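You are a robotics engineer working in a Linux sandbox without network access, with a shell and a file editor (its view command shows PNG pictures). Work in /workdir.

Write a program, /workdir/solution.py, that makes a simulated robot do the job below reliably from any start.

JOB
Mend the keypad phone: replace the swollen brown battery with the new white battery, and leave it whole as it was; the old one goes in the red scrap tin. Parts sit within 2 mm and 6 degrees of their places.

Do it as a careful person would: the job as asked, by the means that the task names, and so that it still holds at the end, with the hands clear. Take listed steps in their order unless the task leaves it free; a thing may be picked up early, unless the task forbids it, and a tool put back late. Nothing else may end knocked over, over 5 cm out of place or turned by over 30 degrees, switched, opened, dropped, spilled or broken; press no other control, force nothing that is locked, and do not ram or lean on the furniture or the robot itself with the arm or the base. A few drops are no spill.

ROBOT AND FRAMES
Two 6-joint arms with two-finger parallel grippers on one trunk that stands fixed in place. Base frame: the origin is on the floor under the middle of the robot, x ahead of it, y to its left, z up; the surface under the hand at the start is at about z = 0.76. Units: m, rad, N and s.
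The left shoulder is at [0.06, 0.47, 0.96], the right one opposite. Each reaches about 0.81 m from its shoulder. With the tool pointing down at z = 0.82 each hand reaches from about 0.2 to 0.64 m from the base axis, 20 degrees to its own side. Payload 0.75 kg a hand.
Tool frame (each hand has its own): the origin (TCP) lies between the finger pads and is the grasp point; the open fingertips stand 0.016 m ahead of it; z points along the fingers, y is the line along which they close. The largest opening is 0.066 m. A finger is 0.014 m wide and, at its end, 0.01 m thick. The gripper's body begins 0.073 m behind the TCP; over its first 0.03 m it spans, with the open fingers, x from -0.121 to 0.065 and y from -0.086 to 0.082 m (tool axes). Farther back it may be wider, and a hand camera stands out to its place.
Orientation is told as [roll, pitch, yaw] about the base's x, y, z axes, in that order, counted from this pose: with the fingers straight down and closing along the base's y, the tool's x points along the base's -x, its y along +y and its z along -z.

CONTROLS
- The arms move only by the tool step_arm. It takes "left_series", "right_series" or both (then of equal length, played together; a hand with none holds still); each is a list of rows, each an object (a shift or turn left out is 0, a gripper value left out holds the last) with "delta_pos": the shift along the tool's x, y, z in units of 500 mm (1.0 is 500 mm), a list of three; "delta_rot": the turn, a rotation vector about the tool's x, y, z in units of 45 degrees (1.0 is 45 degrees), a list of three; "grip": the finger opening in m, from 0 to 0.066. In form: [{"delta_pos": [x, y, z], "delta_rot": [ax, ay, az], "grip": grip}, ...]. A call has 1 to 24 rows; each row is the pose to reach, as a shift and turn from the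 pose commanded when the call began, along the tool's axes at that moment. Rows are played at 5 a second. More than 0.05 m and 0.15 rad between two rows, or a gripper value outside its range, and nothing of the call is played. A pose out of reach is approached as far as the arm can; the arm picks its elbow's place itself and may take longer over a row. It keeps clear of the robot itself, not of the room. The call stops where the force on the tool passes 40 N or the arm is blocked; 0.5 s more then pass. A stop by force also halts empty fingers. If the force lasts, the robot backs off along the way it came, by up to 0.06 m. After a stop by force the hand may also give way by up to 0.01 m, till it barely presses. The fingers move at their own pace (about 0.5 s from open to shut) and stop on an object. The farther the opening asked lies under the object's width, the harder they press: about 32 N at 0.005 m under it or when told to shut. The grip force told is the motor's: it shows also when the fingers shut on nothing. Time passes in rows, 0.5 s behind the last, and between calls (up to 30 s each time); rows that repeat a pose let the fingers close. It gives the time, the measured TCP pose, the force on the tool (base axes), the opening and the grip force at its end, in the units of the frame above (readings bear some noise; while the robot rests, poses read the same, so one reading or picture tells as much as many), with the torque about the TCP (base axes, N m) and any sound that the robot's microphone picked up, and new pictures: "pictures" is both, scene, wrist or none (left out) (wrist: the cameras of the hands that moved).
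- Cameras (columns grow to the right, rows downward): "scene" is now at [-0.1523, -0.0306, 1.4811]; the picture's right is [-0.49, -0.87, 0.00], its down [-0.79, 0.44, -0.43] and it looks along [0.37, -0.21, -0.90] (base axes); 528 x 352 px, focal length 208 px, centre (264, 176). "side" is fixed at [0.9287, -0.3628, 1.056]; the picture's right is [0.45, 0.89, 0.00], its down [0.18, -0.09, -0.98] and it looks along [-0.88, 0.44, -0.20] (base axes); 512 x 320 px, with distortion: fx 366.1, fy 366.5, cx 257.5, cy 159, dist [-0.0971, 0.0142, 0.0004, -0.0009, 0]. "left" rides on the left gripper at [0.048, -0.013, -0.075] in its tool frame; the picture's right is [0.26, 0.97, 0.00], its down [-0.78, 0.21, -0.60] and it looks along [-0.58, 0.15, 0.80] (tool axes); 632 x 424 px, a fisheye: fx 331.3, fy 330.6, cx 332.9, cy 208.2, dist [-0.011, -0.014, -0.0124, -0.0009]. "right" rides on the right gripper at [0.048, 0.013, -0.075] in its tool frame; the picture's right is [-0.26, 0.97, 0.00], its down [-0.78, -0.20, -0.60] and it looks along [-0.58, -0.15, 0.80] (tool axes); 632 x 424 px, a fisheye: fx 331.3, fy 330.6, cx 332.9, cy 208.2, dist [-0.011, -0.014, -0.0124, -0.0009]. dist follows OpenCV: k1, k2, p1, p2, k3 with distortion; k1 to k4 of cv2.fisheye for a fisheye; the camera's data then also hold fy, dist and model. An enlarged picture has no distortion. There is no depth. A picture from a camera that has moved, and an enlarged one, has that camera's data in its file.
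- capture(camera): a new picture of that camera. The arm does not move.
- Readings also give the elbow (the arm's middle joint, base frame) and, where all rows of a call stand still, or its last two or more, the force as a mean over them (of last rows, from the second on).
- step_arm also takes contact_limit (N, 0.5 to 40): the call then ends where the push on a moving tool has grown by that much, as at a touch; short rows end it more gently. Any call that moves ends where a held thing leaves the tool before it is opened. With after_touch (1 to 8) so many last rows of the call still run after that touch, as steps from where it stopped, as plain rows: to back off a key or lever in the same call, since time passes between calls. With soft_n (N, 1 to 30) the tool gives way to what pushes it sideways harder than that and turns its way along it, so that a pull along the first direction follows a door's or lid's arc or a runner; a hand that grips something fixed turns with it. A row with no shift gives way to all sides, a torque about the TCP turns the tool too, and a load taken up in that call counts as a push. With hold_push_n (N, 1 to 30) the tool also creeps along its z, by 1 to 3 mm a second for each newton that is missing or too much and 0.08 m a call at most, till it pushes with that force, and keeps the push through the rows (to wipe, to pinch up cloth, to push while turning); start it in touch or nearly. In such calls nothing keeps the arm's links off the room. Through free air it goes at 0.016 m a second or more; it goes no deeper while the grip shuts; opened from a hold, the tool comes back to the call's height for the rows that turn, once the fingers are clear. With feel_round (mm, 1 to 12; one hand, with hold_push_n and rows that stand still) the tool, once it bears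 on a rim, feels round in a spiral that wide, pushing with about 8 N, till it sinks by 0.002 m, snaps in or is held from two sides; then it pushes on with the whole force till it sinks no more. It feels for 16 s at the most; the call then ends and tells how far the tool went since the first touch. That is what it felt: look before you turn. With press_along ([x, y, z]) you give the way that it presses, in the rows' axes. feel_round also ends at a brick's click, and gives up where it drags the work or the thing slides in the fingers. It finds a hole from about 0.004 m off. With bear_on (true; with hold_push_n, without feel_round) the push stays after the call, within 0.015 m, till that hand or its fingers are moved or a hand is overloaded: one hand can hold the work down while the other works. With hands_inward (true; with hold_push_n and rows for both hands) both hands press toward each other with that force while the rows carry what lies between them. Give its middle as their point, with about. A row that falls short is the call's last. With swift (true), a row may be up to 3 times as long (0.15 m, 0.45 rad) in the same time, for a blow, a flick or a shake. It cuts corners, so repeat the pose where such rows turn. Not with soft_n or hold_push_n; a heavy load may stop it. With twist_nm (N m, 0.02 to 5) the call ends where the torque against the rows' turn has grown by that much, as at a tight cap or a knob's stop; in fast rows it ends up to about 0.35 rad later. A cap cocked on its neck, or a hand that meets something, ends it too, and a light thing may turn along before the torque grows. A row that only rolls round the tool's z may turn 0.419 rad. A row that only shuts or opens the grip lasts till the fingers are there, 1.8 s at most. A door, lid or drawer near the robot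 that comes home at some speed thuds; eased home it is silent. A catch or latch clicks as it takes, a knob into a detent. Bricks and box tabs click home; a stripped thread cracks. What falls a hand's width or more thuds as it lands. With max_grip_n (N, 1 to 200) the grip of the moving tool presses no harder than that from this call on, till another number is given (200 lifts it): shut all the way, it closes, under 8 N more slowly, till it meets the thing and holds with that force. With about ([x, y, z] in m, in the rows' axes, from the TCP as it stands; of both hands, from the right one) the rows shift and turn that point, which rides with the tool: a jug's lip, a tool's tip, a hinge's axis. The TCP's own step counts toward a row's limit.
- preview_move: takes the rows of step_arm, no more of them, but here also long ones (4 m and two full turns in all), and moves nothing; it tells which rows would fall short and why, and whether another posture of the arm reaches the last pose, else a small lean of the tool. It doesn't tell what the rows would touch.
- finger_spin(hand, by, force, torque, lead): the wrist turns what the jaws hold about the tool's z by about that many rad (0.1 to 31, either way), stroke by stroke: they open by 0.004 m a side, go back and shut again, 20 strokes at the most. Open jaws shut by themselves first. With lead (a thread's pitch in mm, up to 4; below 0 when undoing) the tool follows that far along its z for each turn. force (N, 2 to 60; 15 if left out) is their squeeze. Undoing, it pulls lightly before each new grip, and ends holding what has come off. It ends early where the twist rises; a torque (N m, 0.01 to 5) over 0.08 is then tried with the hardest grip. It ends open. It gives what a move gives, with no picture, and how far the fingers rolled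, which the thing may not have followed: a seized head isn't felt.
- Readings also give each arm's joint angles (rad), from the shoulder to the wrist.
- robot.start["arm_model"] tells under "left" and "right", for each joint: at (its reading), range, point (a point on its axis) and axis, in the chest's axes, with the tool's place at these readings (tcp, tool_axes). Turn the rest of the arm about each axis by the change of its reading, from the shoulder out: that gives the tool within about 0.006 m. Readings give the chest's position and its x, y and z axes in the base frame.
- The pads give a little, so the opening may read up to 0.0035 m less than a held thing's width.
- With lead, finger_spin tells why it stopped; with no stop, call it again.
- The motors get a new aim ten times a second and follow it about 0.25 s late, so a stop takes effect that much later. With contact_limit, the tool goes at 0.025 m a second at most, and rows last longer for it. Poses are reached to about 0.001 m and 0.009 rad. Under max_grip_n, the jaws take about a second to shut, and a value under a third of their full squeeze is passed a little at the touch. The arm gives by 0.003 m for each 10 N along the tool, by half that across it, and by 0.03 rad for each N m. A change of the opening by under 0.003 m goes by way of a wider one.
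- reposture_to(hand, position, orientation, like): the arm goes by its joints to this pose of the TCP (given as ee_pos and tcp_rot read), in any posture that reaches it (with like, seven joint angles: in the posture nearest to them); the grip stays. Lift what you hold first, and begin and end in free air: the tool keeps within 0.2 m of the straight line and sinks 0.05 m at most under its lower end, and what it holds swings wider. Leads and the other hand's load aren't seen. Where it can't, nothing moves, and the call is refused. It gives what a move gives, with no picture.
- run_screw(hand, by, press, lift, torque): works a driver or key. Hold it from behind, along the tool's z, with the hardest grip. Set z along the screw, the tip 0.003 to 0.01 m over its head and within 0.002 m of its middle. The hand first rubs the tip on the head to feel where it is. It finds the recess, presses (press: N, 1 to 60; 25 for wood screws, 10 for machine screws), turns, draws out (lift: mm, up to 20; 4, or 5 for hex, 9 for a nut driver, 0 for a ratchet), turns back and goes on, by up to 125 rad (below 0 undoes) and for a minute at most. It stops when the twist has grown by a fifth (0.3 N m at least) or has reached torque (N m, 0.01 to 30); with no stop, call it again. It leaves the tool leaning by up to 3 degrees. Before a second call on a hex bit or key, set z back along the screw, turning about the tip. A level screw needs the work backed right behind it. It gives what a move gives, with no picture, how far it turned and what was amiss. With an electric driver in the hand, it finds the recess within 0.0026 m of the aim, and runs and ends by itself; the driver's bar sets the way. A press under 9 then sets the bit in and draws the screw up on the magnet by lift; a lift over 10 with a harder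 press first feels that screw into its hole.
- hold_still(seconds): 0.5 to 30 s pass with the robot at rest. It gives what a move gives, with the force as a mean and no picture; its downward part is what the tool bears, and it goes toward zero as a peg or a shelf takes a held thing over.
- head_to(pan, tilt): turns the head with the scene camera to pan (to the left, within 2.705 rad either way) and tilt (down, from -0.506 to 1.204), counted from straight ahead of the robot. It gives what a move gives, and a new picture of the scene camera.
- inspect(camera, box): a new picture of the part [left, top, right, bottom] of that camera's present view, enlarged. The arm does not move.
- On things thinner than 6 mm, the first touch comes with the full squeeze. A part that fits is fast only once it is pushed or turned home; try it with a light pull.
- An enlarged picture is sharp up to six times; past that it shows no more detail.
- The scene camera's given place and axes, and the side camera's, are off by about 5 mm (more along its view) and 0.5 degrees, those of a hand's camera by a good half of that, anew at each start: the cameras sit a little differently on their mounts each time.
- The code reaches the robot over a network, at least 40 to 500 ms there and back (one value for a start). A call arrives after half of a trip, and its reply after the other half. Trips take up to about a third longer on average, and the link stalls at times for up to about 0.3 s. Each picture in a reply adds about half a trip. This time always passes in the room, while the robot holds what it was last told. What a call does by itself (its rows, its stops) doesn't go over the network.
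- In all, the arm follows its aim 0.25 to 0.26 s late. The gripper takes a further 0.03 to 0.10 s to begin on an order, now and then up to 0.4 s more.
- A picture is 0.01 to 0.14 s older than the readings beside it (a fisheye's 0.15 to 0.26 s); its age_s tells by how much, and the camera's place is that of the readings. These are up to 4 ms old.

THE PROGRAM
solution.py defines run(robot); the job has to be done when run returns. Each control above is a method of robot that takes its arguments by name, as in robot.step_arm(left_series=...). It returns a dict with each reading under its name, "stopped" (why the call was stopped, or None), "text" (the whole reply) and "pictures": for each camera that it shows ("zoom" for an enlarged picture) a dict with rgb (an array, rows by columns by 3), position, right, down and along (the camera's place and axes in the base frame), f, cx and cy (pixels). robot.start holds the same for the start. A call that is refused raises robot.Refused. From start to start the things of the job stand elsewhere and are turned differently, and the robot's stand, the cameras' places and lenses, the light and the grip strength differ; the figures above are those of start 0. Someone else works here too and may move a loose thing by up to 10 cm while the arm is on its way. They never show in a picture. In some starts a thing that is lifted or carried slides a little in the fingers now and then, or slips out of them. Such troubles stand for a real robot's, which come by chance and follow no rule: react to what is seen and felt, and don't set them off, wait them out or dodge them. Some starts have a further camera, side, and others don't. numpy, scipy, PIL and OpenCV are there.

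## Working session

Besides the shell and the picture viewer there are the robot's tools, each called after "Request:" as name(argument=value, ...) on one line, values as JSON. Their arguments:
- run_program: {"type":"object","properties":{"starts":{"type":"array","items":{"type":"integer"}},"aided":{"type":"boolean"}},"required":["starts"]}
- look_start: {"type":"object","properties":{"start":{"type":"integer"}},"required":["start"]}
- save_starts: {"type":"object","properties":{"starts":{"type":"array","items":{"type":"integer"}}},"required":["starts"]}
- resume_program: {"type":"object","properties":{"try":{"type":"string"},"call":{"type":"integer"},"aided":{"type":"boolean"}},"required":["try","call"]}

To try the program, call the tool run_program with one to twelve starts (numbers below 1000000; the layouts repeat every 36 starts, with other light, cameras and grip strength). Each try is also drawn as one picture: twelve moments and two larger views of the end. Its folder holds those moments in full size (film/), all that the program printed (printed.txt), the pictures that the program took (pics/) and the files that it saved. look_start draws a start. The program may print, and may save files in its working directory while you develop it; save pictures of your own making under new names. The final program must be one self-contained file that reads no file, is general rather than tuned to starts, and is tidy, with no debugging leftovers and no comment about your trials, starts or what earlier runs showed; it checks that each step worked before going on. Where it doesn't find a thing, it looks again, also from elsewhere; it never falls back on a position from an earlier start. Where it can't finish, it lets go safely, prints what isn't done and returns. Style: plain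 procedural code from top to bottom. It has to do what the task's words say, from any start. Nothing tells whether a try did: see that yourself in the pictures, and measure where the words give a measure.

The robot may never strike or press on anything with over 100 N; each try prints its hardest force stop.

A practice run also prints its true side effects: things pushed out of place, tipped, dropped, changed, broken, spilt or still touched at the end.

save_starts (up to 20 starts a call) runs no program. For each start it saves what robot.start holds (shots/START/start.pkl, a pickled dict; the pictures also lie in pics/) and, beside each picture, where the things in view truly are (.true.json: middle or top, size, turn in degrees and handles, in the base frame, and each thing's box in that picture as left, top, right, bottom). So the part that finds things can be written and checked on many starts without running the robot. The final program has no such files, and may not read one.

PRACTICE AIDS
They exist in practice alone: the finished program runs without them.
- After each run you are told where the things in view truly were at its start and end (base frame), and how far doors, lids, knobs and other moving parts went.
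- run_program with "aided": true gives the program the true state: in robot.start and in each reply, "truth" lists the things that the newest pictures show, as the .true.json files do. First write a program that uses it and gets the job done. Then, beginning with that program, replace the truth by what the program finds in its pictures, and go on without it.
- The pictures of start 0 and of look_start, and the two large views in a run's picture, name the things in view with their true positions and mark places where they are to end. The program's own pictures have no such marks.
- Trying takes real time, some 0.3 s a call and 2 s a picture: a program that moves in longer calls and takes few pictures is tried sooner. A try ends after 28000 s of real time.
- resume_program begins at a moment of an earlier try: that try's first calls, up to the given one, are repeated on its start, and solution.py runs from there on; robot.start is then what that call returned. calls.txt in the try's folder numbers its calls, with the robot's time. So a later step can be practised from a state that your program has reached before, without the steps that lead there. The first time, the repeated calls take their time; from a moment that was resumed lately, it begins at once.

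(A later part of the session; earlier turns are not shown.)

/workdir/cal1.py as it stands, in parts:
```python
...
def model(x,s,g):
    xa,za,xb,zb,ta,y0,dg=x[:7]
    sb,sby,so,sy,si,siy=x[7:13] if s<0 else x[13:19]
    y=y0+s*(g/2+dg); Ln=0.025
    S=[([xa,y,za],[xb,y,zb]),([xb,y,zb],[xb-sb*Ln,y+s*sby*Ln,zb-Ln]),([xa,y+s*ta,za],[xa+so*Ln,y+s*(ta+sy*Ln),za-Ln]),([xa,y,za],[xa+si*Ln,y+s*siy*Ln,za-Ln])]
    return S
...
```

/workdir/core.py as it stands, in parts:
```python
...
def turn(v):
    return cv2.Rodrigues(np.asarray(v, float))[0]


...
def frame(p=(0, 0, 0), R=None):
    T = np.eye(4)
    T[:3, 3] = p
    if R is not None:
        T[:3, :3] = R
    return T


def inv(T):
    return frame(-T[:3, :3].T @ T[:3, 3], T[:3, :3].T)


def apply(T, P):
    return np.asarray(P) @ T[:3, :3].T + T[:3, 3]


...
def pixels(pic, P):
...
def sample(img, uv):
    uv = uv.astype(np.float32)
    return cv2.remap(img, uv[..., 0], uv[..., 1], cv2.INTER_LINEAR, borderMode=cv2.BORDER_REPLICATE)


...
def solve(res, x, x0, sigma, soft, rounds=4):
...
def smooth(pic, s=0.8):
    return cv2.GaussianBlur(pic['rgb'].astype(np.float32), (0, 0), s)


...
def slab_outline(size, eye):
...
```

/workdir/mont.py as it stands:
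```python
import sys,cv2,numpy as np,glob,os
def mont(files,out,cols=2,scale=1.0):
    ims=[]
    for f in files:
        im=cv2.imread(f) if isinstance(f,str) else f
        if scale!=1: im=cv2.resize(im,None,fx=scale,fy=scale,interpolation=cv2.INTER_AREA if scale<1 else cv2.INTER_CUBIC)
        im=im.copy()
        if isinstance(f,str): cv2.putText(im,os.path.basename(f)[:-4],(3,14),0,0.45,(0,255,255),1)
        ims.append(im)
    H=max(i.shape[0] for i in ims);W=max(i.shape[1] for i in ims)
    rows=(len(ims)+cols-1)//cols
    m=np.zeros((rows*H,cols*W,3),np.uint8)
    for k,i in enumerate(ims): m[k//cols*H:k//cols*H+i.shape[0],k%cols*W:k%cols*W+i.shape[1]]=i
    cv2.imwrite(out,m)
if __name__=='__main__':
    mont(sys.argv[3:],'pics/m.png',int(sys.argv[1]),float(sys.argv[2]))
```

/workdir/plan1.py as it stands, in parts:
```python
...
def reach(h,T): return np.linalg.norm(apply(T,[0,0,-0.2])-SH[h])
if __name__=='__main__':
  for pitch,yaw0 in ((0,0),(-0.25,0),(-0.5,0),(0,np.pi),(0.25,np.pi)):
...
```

View /workdir/start0/pics/000_scene.png

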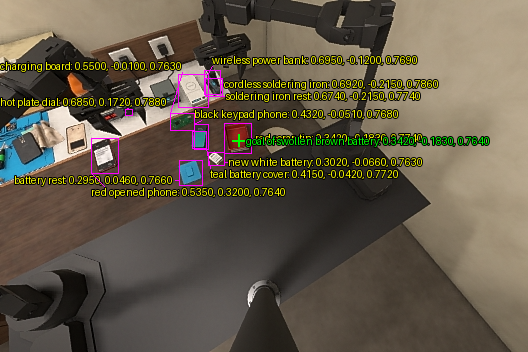

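```bash
cd /workdir && python3 mont.py 2 1 runs/016_start2/pics/051_zoom.png runs/016_start2/pics/056_zoom.png runs/019_start2/pics/057_zoom.png runs/019_start2/pics/096_zoom.png && ls runs | tail -8 && ls runs/020_start2 runs/020_start2/pics && cat e17.py && cat runs/020_start2/printed.txt | tail -40
```

```text
015_start2
016_start2
017_start2
018_start2
018_start40
018_start7
019_start2
020_start2
runs/020_start2:
calls.txt
film
film.png
pics
printed.txt
solution.py

runs/020_start2/pics:
000_left.json
000_left.png
000_right.json
000_right.png
000_scene.json
000_scene.png
000_side.json
000_side.png
def rows_of(hand,aims):
    out=[]
    for T in aims:
        d=inv(hand['aim'])@T; out.append({'delta_pos': (d[:3, 3] / 0.5).tolist(), 'delta_rot': (turn_of(d[:3, :3]) / (np.pi / 4)).tolist()})
    return out
def run(robot):
    set_up(robot)
    L,R=HANDS['left'],HANDS['right']
    move(robot,L,frame([0.33,0.45,0.95],DOWN))
    for yaw in (0,1.57,3.14):
        move(robot,R,tip_pose(frame([0.38,-0.1,0.9]),[0,0,0],0,yaw))
        for lean in (0,0.3,0.5,0.7):
            for z in (0.77,0.82):
                xs=np.arange(0.38,0.10,-0.015)
                aims=[leaned(np.eye(4),[x,-0.1,z],np.pi,lean,yaw) for x in xs]
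                r=robot.preview_move(right_series=rows_of(R,aims))
                print(yaw,lean,z,r['text'][:330].replace('\n',' | '))
    print(r)
0 0 0.77 right hand would fall short: row 15, 16, 17, 18, 19 (row 15: the arm would meet the robot's body; short by 0.016 m and 0.0 rad; no clear posture reaches the last pose from here)
0 0 0.82 right hand would fall short: row 15, 16, 17, 18, 19 (row 15: the arm would meet the robot's body; short by 0.008 m and 0.0 rad; no clear posture reaches the last pose from here)
0 0.3 0.77 right hand would fall short: row 13, 14, 15, 16, 17, 18, 19 (row 13: the arm would meet the robot's body; short by 0.017 m and 0.0 rad; no clear posture reaches the last pose from here)
0 0.3 0.82 right hand would fall short: row 15, 16, 17, 18, 19 (row 15: the arm would meet the robot's body; short by 0.011 m and 0.0 rad; no clear posture reaches the last pose from here)
0 0.5 0.77 right hand would fall short: row 9, 10, 11, 12, 13, 14, 15, 16, 17, 18, 19 (row 9: the arm would meet the robot's body; short by 0.016 m and 0.0 rad; no clear posture reaches the last pose from here)
0 0.5 0.82 right hand would fall short: row 15, 16, 17, 18, 19 (row 15: the arm would meet the robot's body; short by 0.013 m and 0.0 rad; no clear posture reaches the last pose from here)
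0 0.7 0.77 right hand would fall short: row 8, 9, 10, 11, 12, 13, 14, 15, 16, 17, 18, 19 (row 8: the arm would meet the robot's body; short by 0.01 m and 0.0 rad; no clear posture reaches the last pose from here)
0 0.7 0.82 right hand would fall short: row 15, 16, 17, 18, 19 (row 15: the arm would meet the robot's body; short by 0.016 m and 0.0 rad; no clear posture reaches the last pose from here)
1.57 0 0.77 right hand would fall short: row 12, 13, 14, 15, 16, 17, 18, 19 (row 12: the arm would meet the robot's body; short by 0.018 m and 0.0 rad; no clear posture reaches the last pose from here)
1.57 0 0.82 right hand would fall short: row 12, 13, 14, 15, 16, 17, 18, 19 (row 12: the arm would meet the robot's body; short by 0.004 m and 0.0 rad; no clear posture reaches the last pose from here)
1.57 0.3 0.77 right hand would fall short: row 10, 11, 12, 13, 14, 15, 16, 17, 18, 19 (row 10: the arm would meet the robot's body; short by 0.009 m and 0.0 rad; no clear posture reaches the last pose from here)
1.57 0.3 0.82 right hand would fall short: row 12, 13, 14, 15, 16, 17, 18, 19 (row 12: the arm would meet the robot's body; short by 0.008 m and 0.0 rad; no clear posture reaches the last pose from here)
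1.57 0.5 0.77 right hand would fall short: row 7, 8, 9, 10, 11, 12, 13, 14, 15, 16, 17, 18, 19 (row 7: the arm would meet the robot's body; short by 0.011 m and 0.0 rad; no clear posture reaches the last pose from here)
1.57 0.5 0.82 right hand would fall short: row 11, 12, 13, 14, 15, 16, 17, 18, 19 (row 11: the arm would meet the robot's body; short by 0.014 m and 0.0 rad; no clear posture reaches the last pose from here)
1.57 0.7 0.77 right hand would fall short: row 6, 7, 8, 9, 10, 11, 12, 13, 14, 15, 16, 17, 18, 19 (row 6: the arm would meet the robot's body; short by 0.017 m and 0.0 rad; no clear posture reaches the last pose from here)
1.57 0.7 0.82 right hand would fall short: row 10, 11, 12, 13, 14, 15, 16, 17, 18, 19 (row 10: the arm would meet the robot's body; short by 0.014 m and 0.0 rad; no clear posture reaches the last pose from here)
3.14 0 0.77 right hand would fall short: row 14, 15, 16, 17, 18, 19 (row 14: the arm would meet the robot's body; short by 0.012 m and 0.0 rad; no clear posture reaches the last pose from here)
3.14 0 0.82 right hand would fall short: row 15, 16, 17, 18, 19 (row 15: the arm would meet the robot's body; short by 0.016 m and 0.0 rad; no clear posture reaches the last pose from here)
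3.14 0.3 0.77 right hand would fall short: row 12, 13, 14, 15, 16, 17, 18, 19 (row 12: the arm would meet the robot's body; short by 0.01 m and 0.0 rad; no clear posture reaches the last pose from here)
3.14 0.3 0.82 right hand would fall short: row 14, 15, 16, 17, 18, 19 (row 14: the arm would meet the robot's body; short by 0.004 m and 0.0 rad; no clear posture reaches the last pose from here)
3.14 0.5 0.77 right hand would fall short: row 4, 5, 6, 7, 8, 9, 10, 11, 12, 13, 14, 15, 16, 17, 18, 19 (row 4: the arm would meet the robot's body; short by 0.015 m and 0.0 rad; no clear posture reaches the last pose from here)
3.14 0.5 0.82 right hand would fall short: row 14, 15, 16, 17, 18, 19 (row 14: the arm would meet the robot's body; short by 0.006 m and 0.0 rad; no clear posture reaches the last pose from here)
3.14 0.7 0.77 right hand would fall short: row 3, 4, 5, 6, 7, 8, 9, 10, 11, 12, 13, 14, 15, 16, 17, 18, 19 (row 3: the arm would meet the robot's body; short by 0.01 m and 0.0 rad; no clear posture reaches the last pose from here)
3.14 0.7 0.82 right hand would fall short: row 4, 5, 6, 7, 8, 9, 10, 11, 12, 13, 14, 15, 16, 17, 18, 19 (row 4: the arm would meet the robot's body; short by 0.008 m and 0.0 rad; no clear posture reaches the last pose from here)
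{'stopped': None, 'text': "right hand would fall short: row 4, 5, 6, 7, 8, 9, 10, 11, 12, 13, 14, 15, 16, 17, 18, 19 (row 4: the arm would meet the robot's body; short by 0.008 m and 0.0 rad; no clear posture reaches the last pose from here)", 'right hand would fall short': "row 4, 5, 6, 7, 8, 9, 10, 11, 12, 13, 14, 15, 16, 17, 18, 19 (row 4: the arm would meet the robot's body; short by 0.008 m and 0.0 rad; no clear posture reaches the last pose from here)", 'truth': [{'name': 'black keypad phone', 'centre': [0.403, -0.037, 0.768], 'size': [0.05, 0.116, 0.016], 'yaw': -81.0, 'tilt': 0, 'foot_top_z': [0.76, 0.776]}, {'name': 'new white battery', 'centre': [0.415, 0.163, 0.763], 'size': [0.034, 0.053, 0.006], 'yaw': 50.0, 'tilt': 0, 'foot_top_z': [0.76, 0.765]}, {'name': 'teal battery cover', 'centre': [0.385, -0.04, 0.772], 'size': [0.05, 0.079, 0.008], 'yaw': -81.0, 'tilt': 0, 'foot_top_z': [0.768, 0.776]}, {'name': 'tin', 'top': [0.338, -0.184, 0.764], 'size': [0.084, 0.114], 'yaw': -101.0}, {'name': 'red scrap tin', 'centre': [0.338, -0.184, 0.774], 'size': [0.09, 0.12, 0.028], 'yaw': -101.0, 'tilt': 0, 'foot_top_z': [0.76, 0.788]}, {'name': 'battery rest', 'centre': [0.31, 0.079, 0.766], 'size': [0.07, 0.086, 0.012], 'yaw': -105.0, 'tilt': 0, 'foot_top_z': [0.76, 0.772]}, {'name': 'charging board', 'centre': [0.55, -0.01, 0.763], 'size': [0.09, 0.06, 0.006], 'yaw': -86.0, 'tilt': 0, 'foot_top_z': [0.76, 0.766]}, {'name': 'power bank button', 'centre': [0.614, -0.145, 0.779], 'handles': [[0.614, -0.145, 0.78]], 'moves': 'slides', 'axis': [0.0, 0.0, -1.0], 'now': -0.0, 'shut_open': [0.0, 0.002]}, {'name': 'soldering iron power button', 'centre': [0.625, -0.215, 0.796], 'handles': [[0.625, -0.215, 0.797]], 'moves': 'slides', 'axis': [0.0, 0.0, -1.0], 'now': -0.0, 'shut_open':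 [0.0, 0.002]}, {'name': 'red opened phone', 'centre': [0.535, 0.32, 0.764], 'size': [0.073, 0.15, 0.008], 'yaw': -90.0, 'tilt': 0, 'foot_top_z': [0.76, 0.768]}, {'name': 'cordless soldering iron', 'centre': [0.693, -0.215, 0.786], 'size': [0.175, 0.02, 0.017], 'yaw': 0.0, 'tilt': 0, 'foot_top_z': [0.778, 0.795]}, {'name': 'soldering iron rest', 'centre': [0.674, -0.215, 0.774], 'size': [0.112, 0.044, 0.028], 'yaw': 0.0, 'tilt': 0, 'foot_top_z': [0.76, 0.788]}, {'name': 'wireless power bank', 'centre': [0.695, -0.12, 0.769], 'size': [0.08, 0.19, 0.018], 'yaw': -90.0, 'tilt': 0, 'foot_top_z': [0.76, 0.778]}, {'name': 'battery charger', 'centre': [0.725, 0.0, 0.774], 'size': [0.1, 0.136, 0.028], 'yaw': -90.0, 'tilt': 0, 'foot_top_z': [0.76, 0.788]}, {'name': 'charger lid', 'centre': [0.737, 0.001, 0.793], 'moves': 'turns', 'axis': [0.0, 1.0, 0.0], 'pivot': [0.789, 0.0, 0.791], 'now': -0.0, 'shut_open': [0.0, 105.0]}, {'name': 'gold back cover', 'centre': [0.68, 0.405, 0.763], 'size': [0.146, 0.072, 0.006], 'yaw': -4.0, 'tilt': 0, 'foot_top_z': [0.76, 0.766]}], 'pictures': {}}
```

View /workdir/pics/m.png

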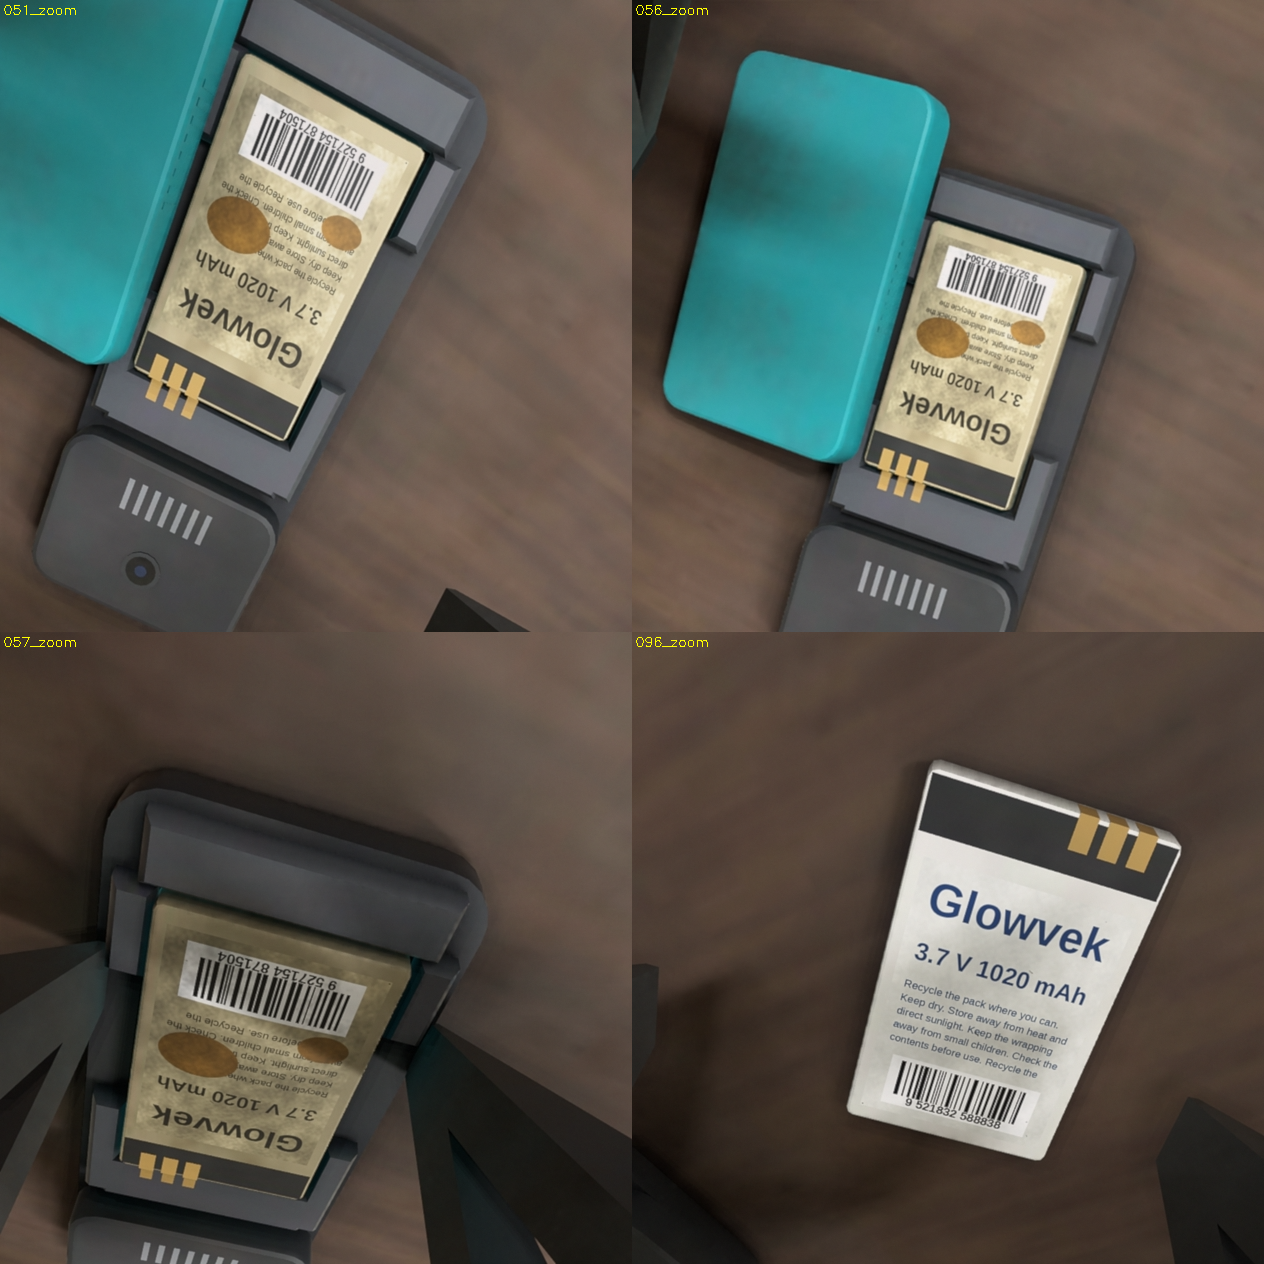

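```bash
cd /workdir && cat > ld.py <<'E'
import json,cv2,numpy as np
def load(f):
    d=json.load(open(f[:-4]+'.json')); d['rgb']=cv2.imread(f)[...,::-1].copy(); return d
def save(f,img): cv2.imwrite(f,np.clip(img,0,255).astype(np.uint8)[...,::-1] if img.ndim==3 else np.clip(img,0,255).astype(np.uint8))
E
cat runs/019_start2/pics/096_zoom.json; echo; cat runs/019_start2/pics/099_zoom.json; echo; python3 - <<'E'
import cv2
a=cv2.imread('runs/019_start2/pics/096_zoom.png');b=cv2.imread('runs/019_start2/pics/099_zoom.png');print(a.shape,b.shape)
E
python3 mont.py 2 1 runs/019_start2/pics/096_zoom.png runs/019_start2/pics/099_zoom.png runs/016_start2/pics/061_zoom.png runs/016_start2/pics/068_zoom.png
```

```text
{"position": [0.3709, 0.1831, 0.879], "right": [0.4237, 0.9057, -0.0057], "down": [0.7278, -0.3366, 0.5975], "along": [0.5392, -0.2574, -0.8019], "f": 813.9, "cx": 301.3, "cy": 571.1, "age_s": 0.216}
{"position": [0.3959, 0.1207, 0.8771], "right": [-0.9069, 0.4212, 0.0009], "down": [0.3392, 0.7293, 0.5942], "along": [0.2496, 0.5393, -0.8043], "f": 742.6, "cx": 317.0, "cy": 540.5, "age_s": 0.228}
(632, 632, 3) (632, 632, 3)
```

View /workdir/pics/m.png

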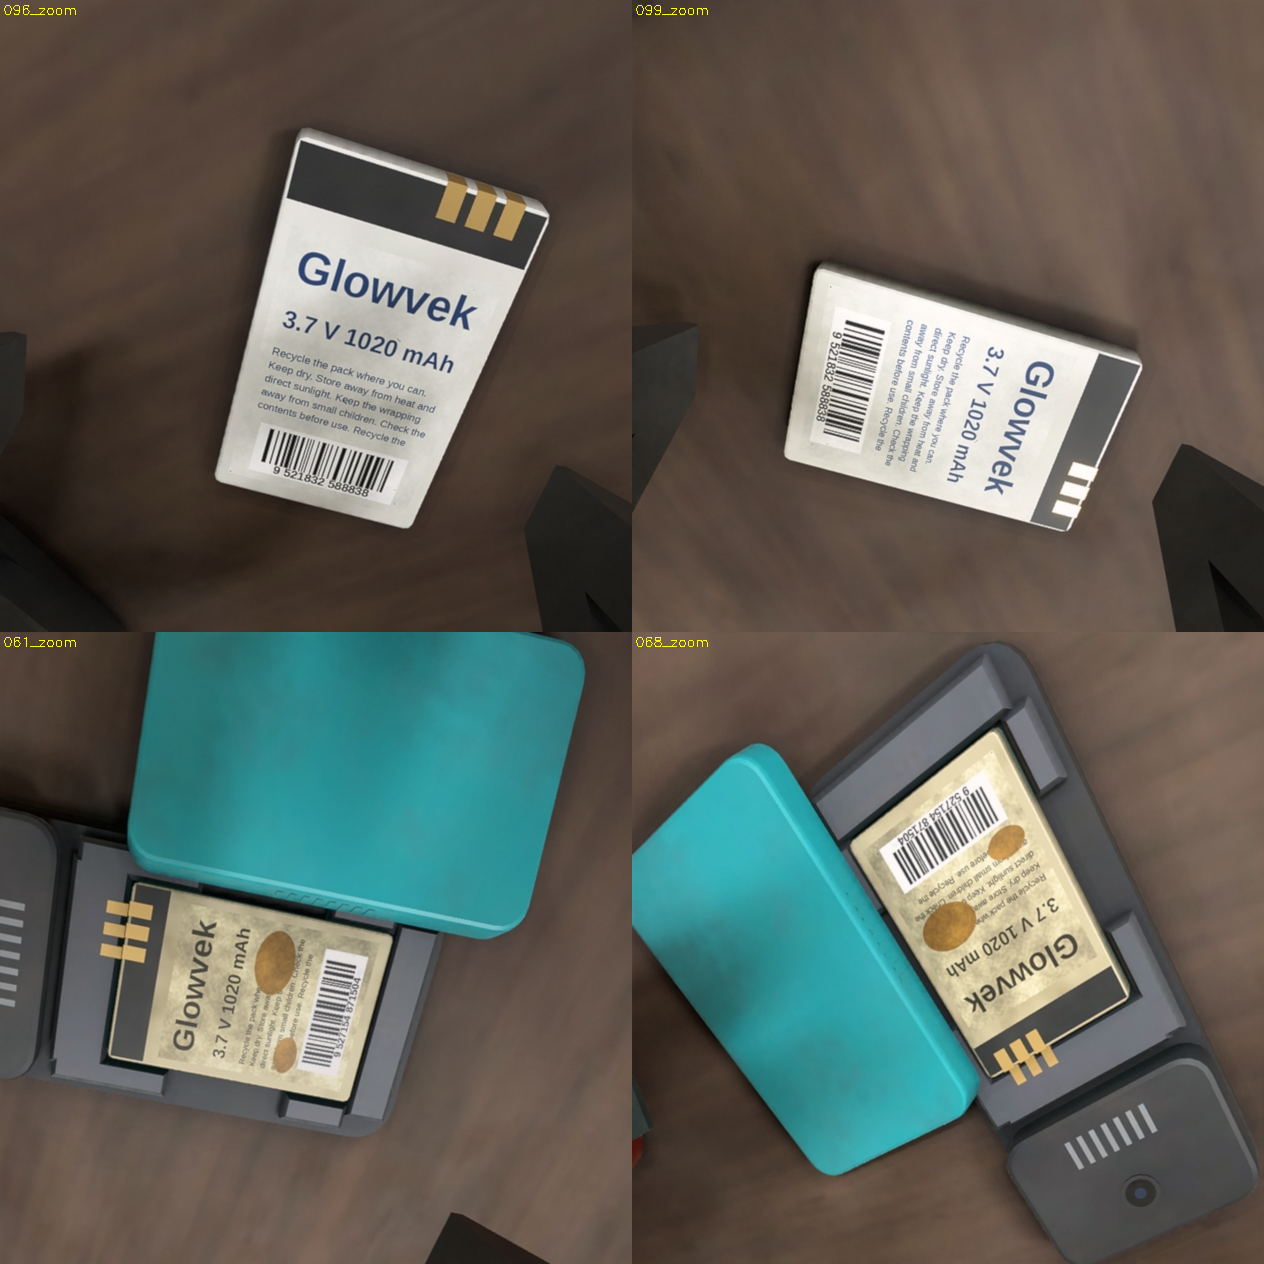

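```bash
cd /workdir && export OMP_NUM_THREADS=1 && cat > ms1.py <<'E'
from core import *
from ld import *
np.set_printoptions(suppress=True, linewidth=200, precision=2)
def pnp(pic,P,uv):
    K=np.array([[pic['f'],0,pic['cx']],[0,pic['f'],pic['cy']],[0,0,1]])
    ok,r,t=cv2.solvePnP(np.array(P,float),np.array(uv,float),K,None,flags=cv2.SOLVEPNP_SQPNP)
    T=frame(t.ravel(),turn(r.ravel())); print('res',(pixels(pic,apply(T,P))-uv).ravel()); return T
def rect(pic,T,x0,x1,y0,y1,s=0.00006,z=0,grid=0.005):
    X,Y=np.meshgrid(np.arange(x0,x1,s),np.arange(y1,y0,-s))
    im=sample(pic['rgb'],pixels(pic,apply(T,np.stack([X,Y,0*X+z],-1)))).copy()
    for v in np.arange(np.ceil(x0*1000),x1*1000):
        c=int(round((v/1000-x0)/s)); big=v%5==0
        cv2.line(im,(c,0),(c,14 if big else 6),(255,255,0),1)
        if big:
            cv2.putText(im,'%d'%v,(c-10,28),0,0.4,(255,255,0),1)
            for w in np.arange(np.ceil(y0*200),y1*200): cv2.circle(im,(c,int(round((y1-w/200)/s))),1,(255,0,0),-1)
    for v in np.arange(np.ceil(y0*1000),y1*1000):
        c=int(round((y1-v/1000)/s)); big=v%5==0
        cv2.line(im,(0,c),(14 if big else 6,c),(255,255,0),1)
        if big: cv2.putText(im,'%d'%v,(16,c+4),0,0.4,(255,255,0),1)
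    return im
if __name__=='__main__':
    a,b=0.0265,0.017
    pic=load('runs/019_start2/pics/096_zoom.png')
    T=pnp(pic,[[a,b,0],[a,-b,0],[-a,-b,0],[-a,b,0]],[[299,136],[550,215],[410,529],[214,479]])
    print(inv(T)[:3,3])
    i1=rect(pic,T,-0.032,0.032,-0.02,0.02)
    pic=load('runs/019_start2/pics/099_zoom.png')
    T=pnp(pic,[[a,b,0],[a,-b,0],[-a,-b,0],[-a,b,0]],[[1142-632,364],[1068-632,533],[783-632,457],[814-632,270]])
    print(inv(T)[:3,3])
    save('pics/m.png',np.vstack([i1,rect(pic,T,-0.032,0.032,-0.02,0.02)]))
E
python3 ms1.py
```

```text
res [-0.28 -0.38  0.23  0.08 -0.6  -0.03  0.66  0.25]
[0.05 0.02 0.11]
res [ 0.35  0.32 -0.8  -0.18  1.06  0.87 -0.64 -1.14]
[-0.01  0.05  0.11]
```

View /workdir/pics/m.png

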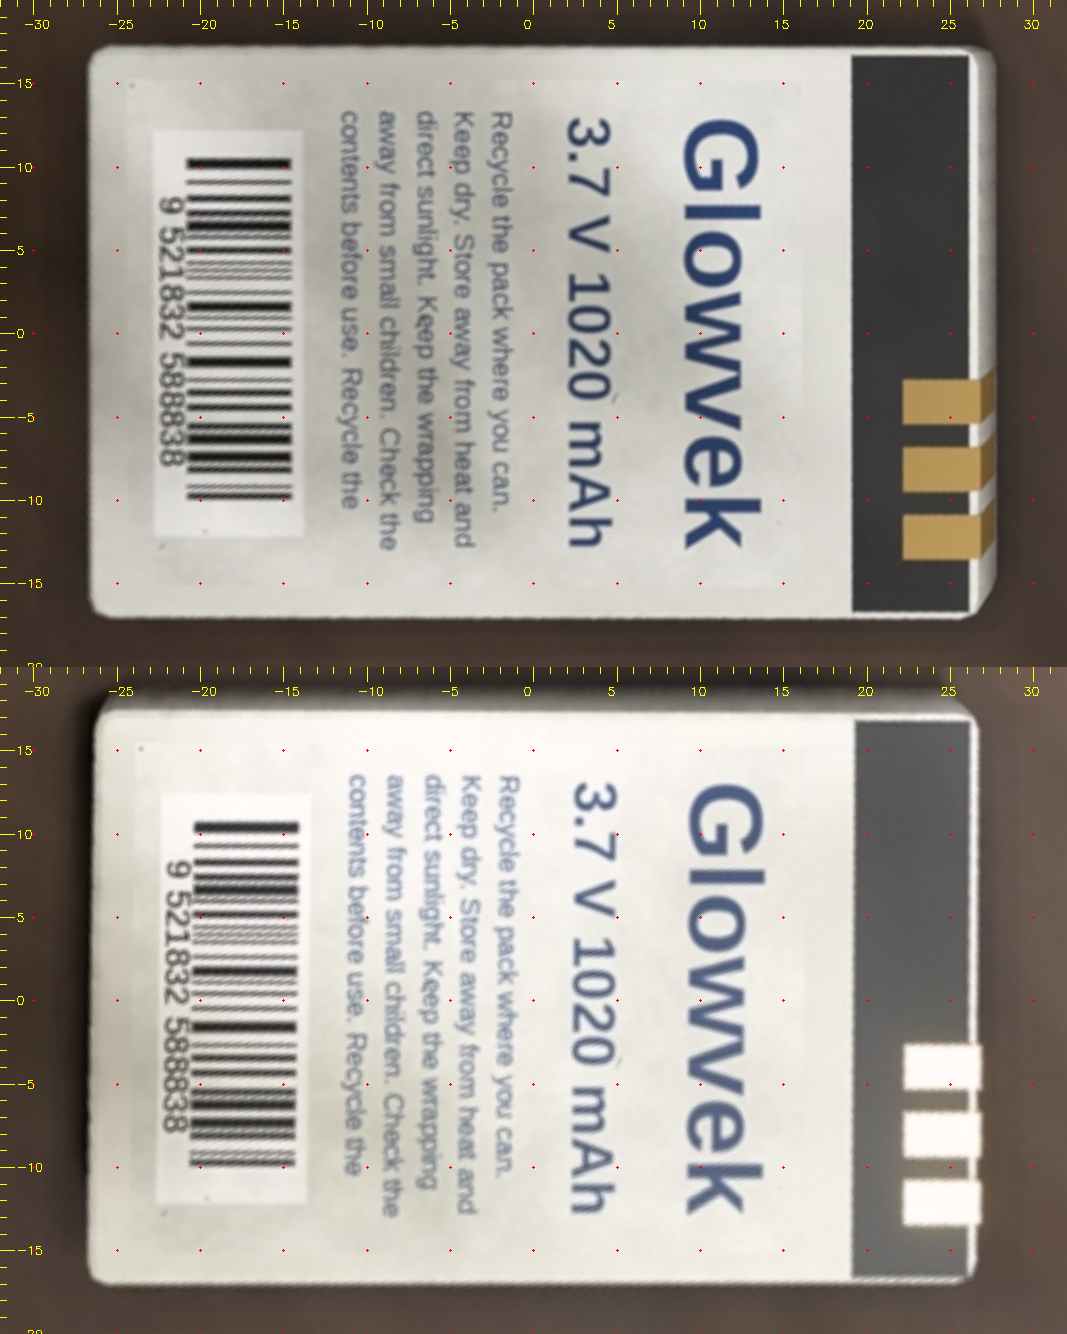

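```bash
cd /workdir && export OMP_NUM_THREADS=1 && cat > vm.py <<'E'
from core import *
from ld import *
from ms1 import pnp,rect
BRIGHT,WARM,TEAL=np.eye(3)
def features(pic,s=0.8):
    f=np.log(smooth(pic,s)+15)
    return np.dstack([f.mean(2),f[...,0]-f[...,2],f[...,1]-f[...,0]])
def box(x0,x1,y0,y1,z=0):
    c=[(x0,y0,z),(x1,y0,z),(x1,y1,z),(x0,y1,z)]
    return [(c[k],c[(k+1)%4]) for k in range(4)]
def lines(S,kind,step=2.0):
    P,D=[],[]
    for a,b in np.array(S,float):
        L=np.linalg.norm(b-a); n=int(L/step)+1
        P+=[a+(b-a)*(k+0.5)/n for k in range(n)]; D+=[(b-a)/L]*n
    return np.c_[np.array(P)/1000,D,np.tile(kind,(len(P),1))]
def edges_found(pic,img,P,T,kind,reach):
    uv = pixels(pic, P)
    t = pixels(pic, P + 1e-4 * T) - uv
    t /= np.linalg.norm(t, axis=1, keepdims=True) + 1e-12
    n = np.stack([t[:, 1], -t[:, 0]], 1)
    s = np.arange(-reach - 1, reach + 1.01, 0.5)
    prof = sum(sample(img, uv[:, None] + s[None, :, None] * n[:, None] + a * t[:, None]) for a in (-1.5, 0, 1.5)) / 3
    g = ((prof[:, 2:] - prof[:, :-2])*kind[:,None]).sum(2)
    s = s[1:-1]
    k = np.clip(np.argmax(g * np.exp(-0.5 * (s / reach) ** 2), 1), 1, len(s) - 2)
    i = np.arange(len(k))
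    a, b, c = g[i, k - 1], g[i, k], g[i, k + 1]
    d = s[k] + 0.5 * np.clip(0.5 * (a - c) / np.minimum(a - 2 * b + c, -1e-6), -1, 1)
    H, W = img.shape[:2]
    ok = (uv[:, 0] > 3) & (uv[:, 0] < W - 4) & (uv[:, 1] > 3) & (uv[:, 1] < H - 4)
    return uv + d[:, None] * n, n, np.maximum(b,0) * ok
def fit(pic,img,model,T,reaches,sigma=(0.01,0.1)):
    for reach in reaches:
        E=model(inv(T)[:3,3]); P,D=E[:,:3],E[:,3:6]
        found,n,strength=edges_found(pic,img,apply(T,P),D@T[:3,:3].T,E[:,6:],reach)
        w=np.minimum(strength/0.1,1)
        x, r, sd = solve(lambda x: ((pixels(pic, apply(T @ frame(x[:3], turn(x[3:])), P)) - found) * n).sum(1) * w,
                         np.zeros(6), 0, np.repeat(sigma, 3), reach / 4, 3)
        T = T @ frame(x[:3], turn(x[3:]))
    return T,(np.abs(r) < 0.7) & (w > 0.5),found,r
def battery(eye):
    P,D=slab_outline((0.053,0.034,0.001,0.0003,0.0052),eye)
    E=[np.c_[P,D,np.tile(BRIGHT,(len(P),1))]]
    E+=[lines([((19.1,16,0),(19.1,-16,0)),((26.1,0,0),(26.1,16,0))],-BRIGHT,1.5)]
    for y in (-4,-8,-12): E+=[lines(box(22.1,25.6,y-1.3,y+1.3)[::2]+box(22.1,25.6,y-1.3,y+1.3)[3:],BRIGHT,1.5)]
    return np.vstack(E)
def draw(pic,model,T,ok,k=2):
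    im=cv2.resize(pic['rgb'],None,fx=k,fy=k,interpolation=cv2.INTER_CUBIC)
    E=model(inv(T)[:3,3]); uv=(pixels(pic,apply(T,E[:,:3]))+0.5)*k-0.5
    for p,o in zip(uv,ok): cv2.circle(im,(int(round(p[0]*16)),int(round(p[1]*16))),24,(0,255,0) if o else (255,0,0),-1,cv2.LINE_AA,4)
    return im
if __name__=='__main__':
    a,b=0.0265,0.017; Q=[[a,b,0],[a,-b,0],[-a,-b,0],[-a,b,0]]
    out=[];o2=[]
    for f,uv in (('runs/016_start2/pics/051_zoom.png',[[290,442],[133,373],[243,54],[427,152]]),('runs/016_start2/pics/061_zoom.png',[[108,427],[131,250],[393,302],[350,472]]),('runs/016_start2/pics/068_zoom.png',[[499,367],[358,446],[217,212],[367,95]])):
        pic=load(f); T=pnp(pic,Q,uv)
        T,ok,found,r=fit(pic,features(pic),battery,T,(6,4,3,2)); print(ok.mean(),inv(T)[:3,3]*1000)
        out.append(rect(pic,T,-0.044,0.084,-0.029,0.029,0.00008)); o2.append(draw(pic,battery,T,ok,1))
    save('pics/m.png',np.vstack(out[:2])); save('pics/m2.png',np.hstack(o2)); save('pics/m3.png',out[2])
E
python3 vm.py
```

```text
res [-0.93  0.74  1.53  0.26  0.38 -1.16 -1.01 -0.09]
0.7142857142857143 [ -8.16   7.17 156.52]
res [-1.06 -0.12  0.75  0.8   0.39 -0.23  0.   -0.39]
0.8067226890756303 [ 25.11 -19.22 194.15]
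res [ 0.34 -0.42  0.04  0.37 -0.2  -0.89 -0.22  1.  ]
0.7226890756302521 [-29.12  52.97 209.26]
```

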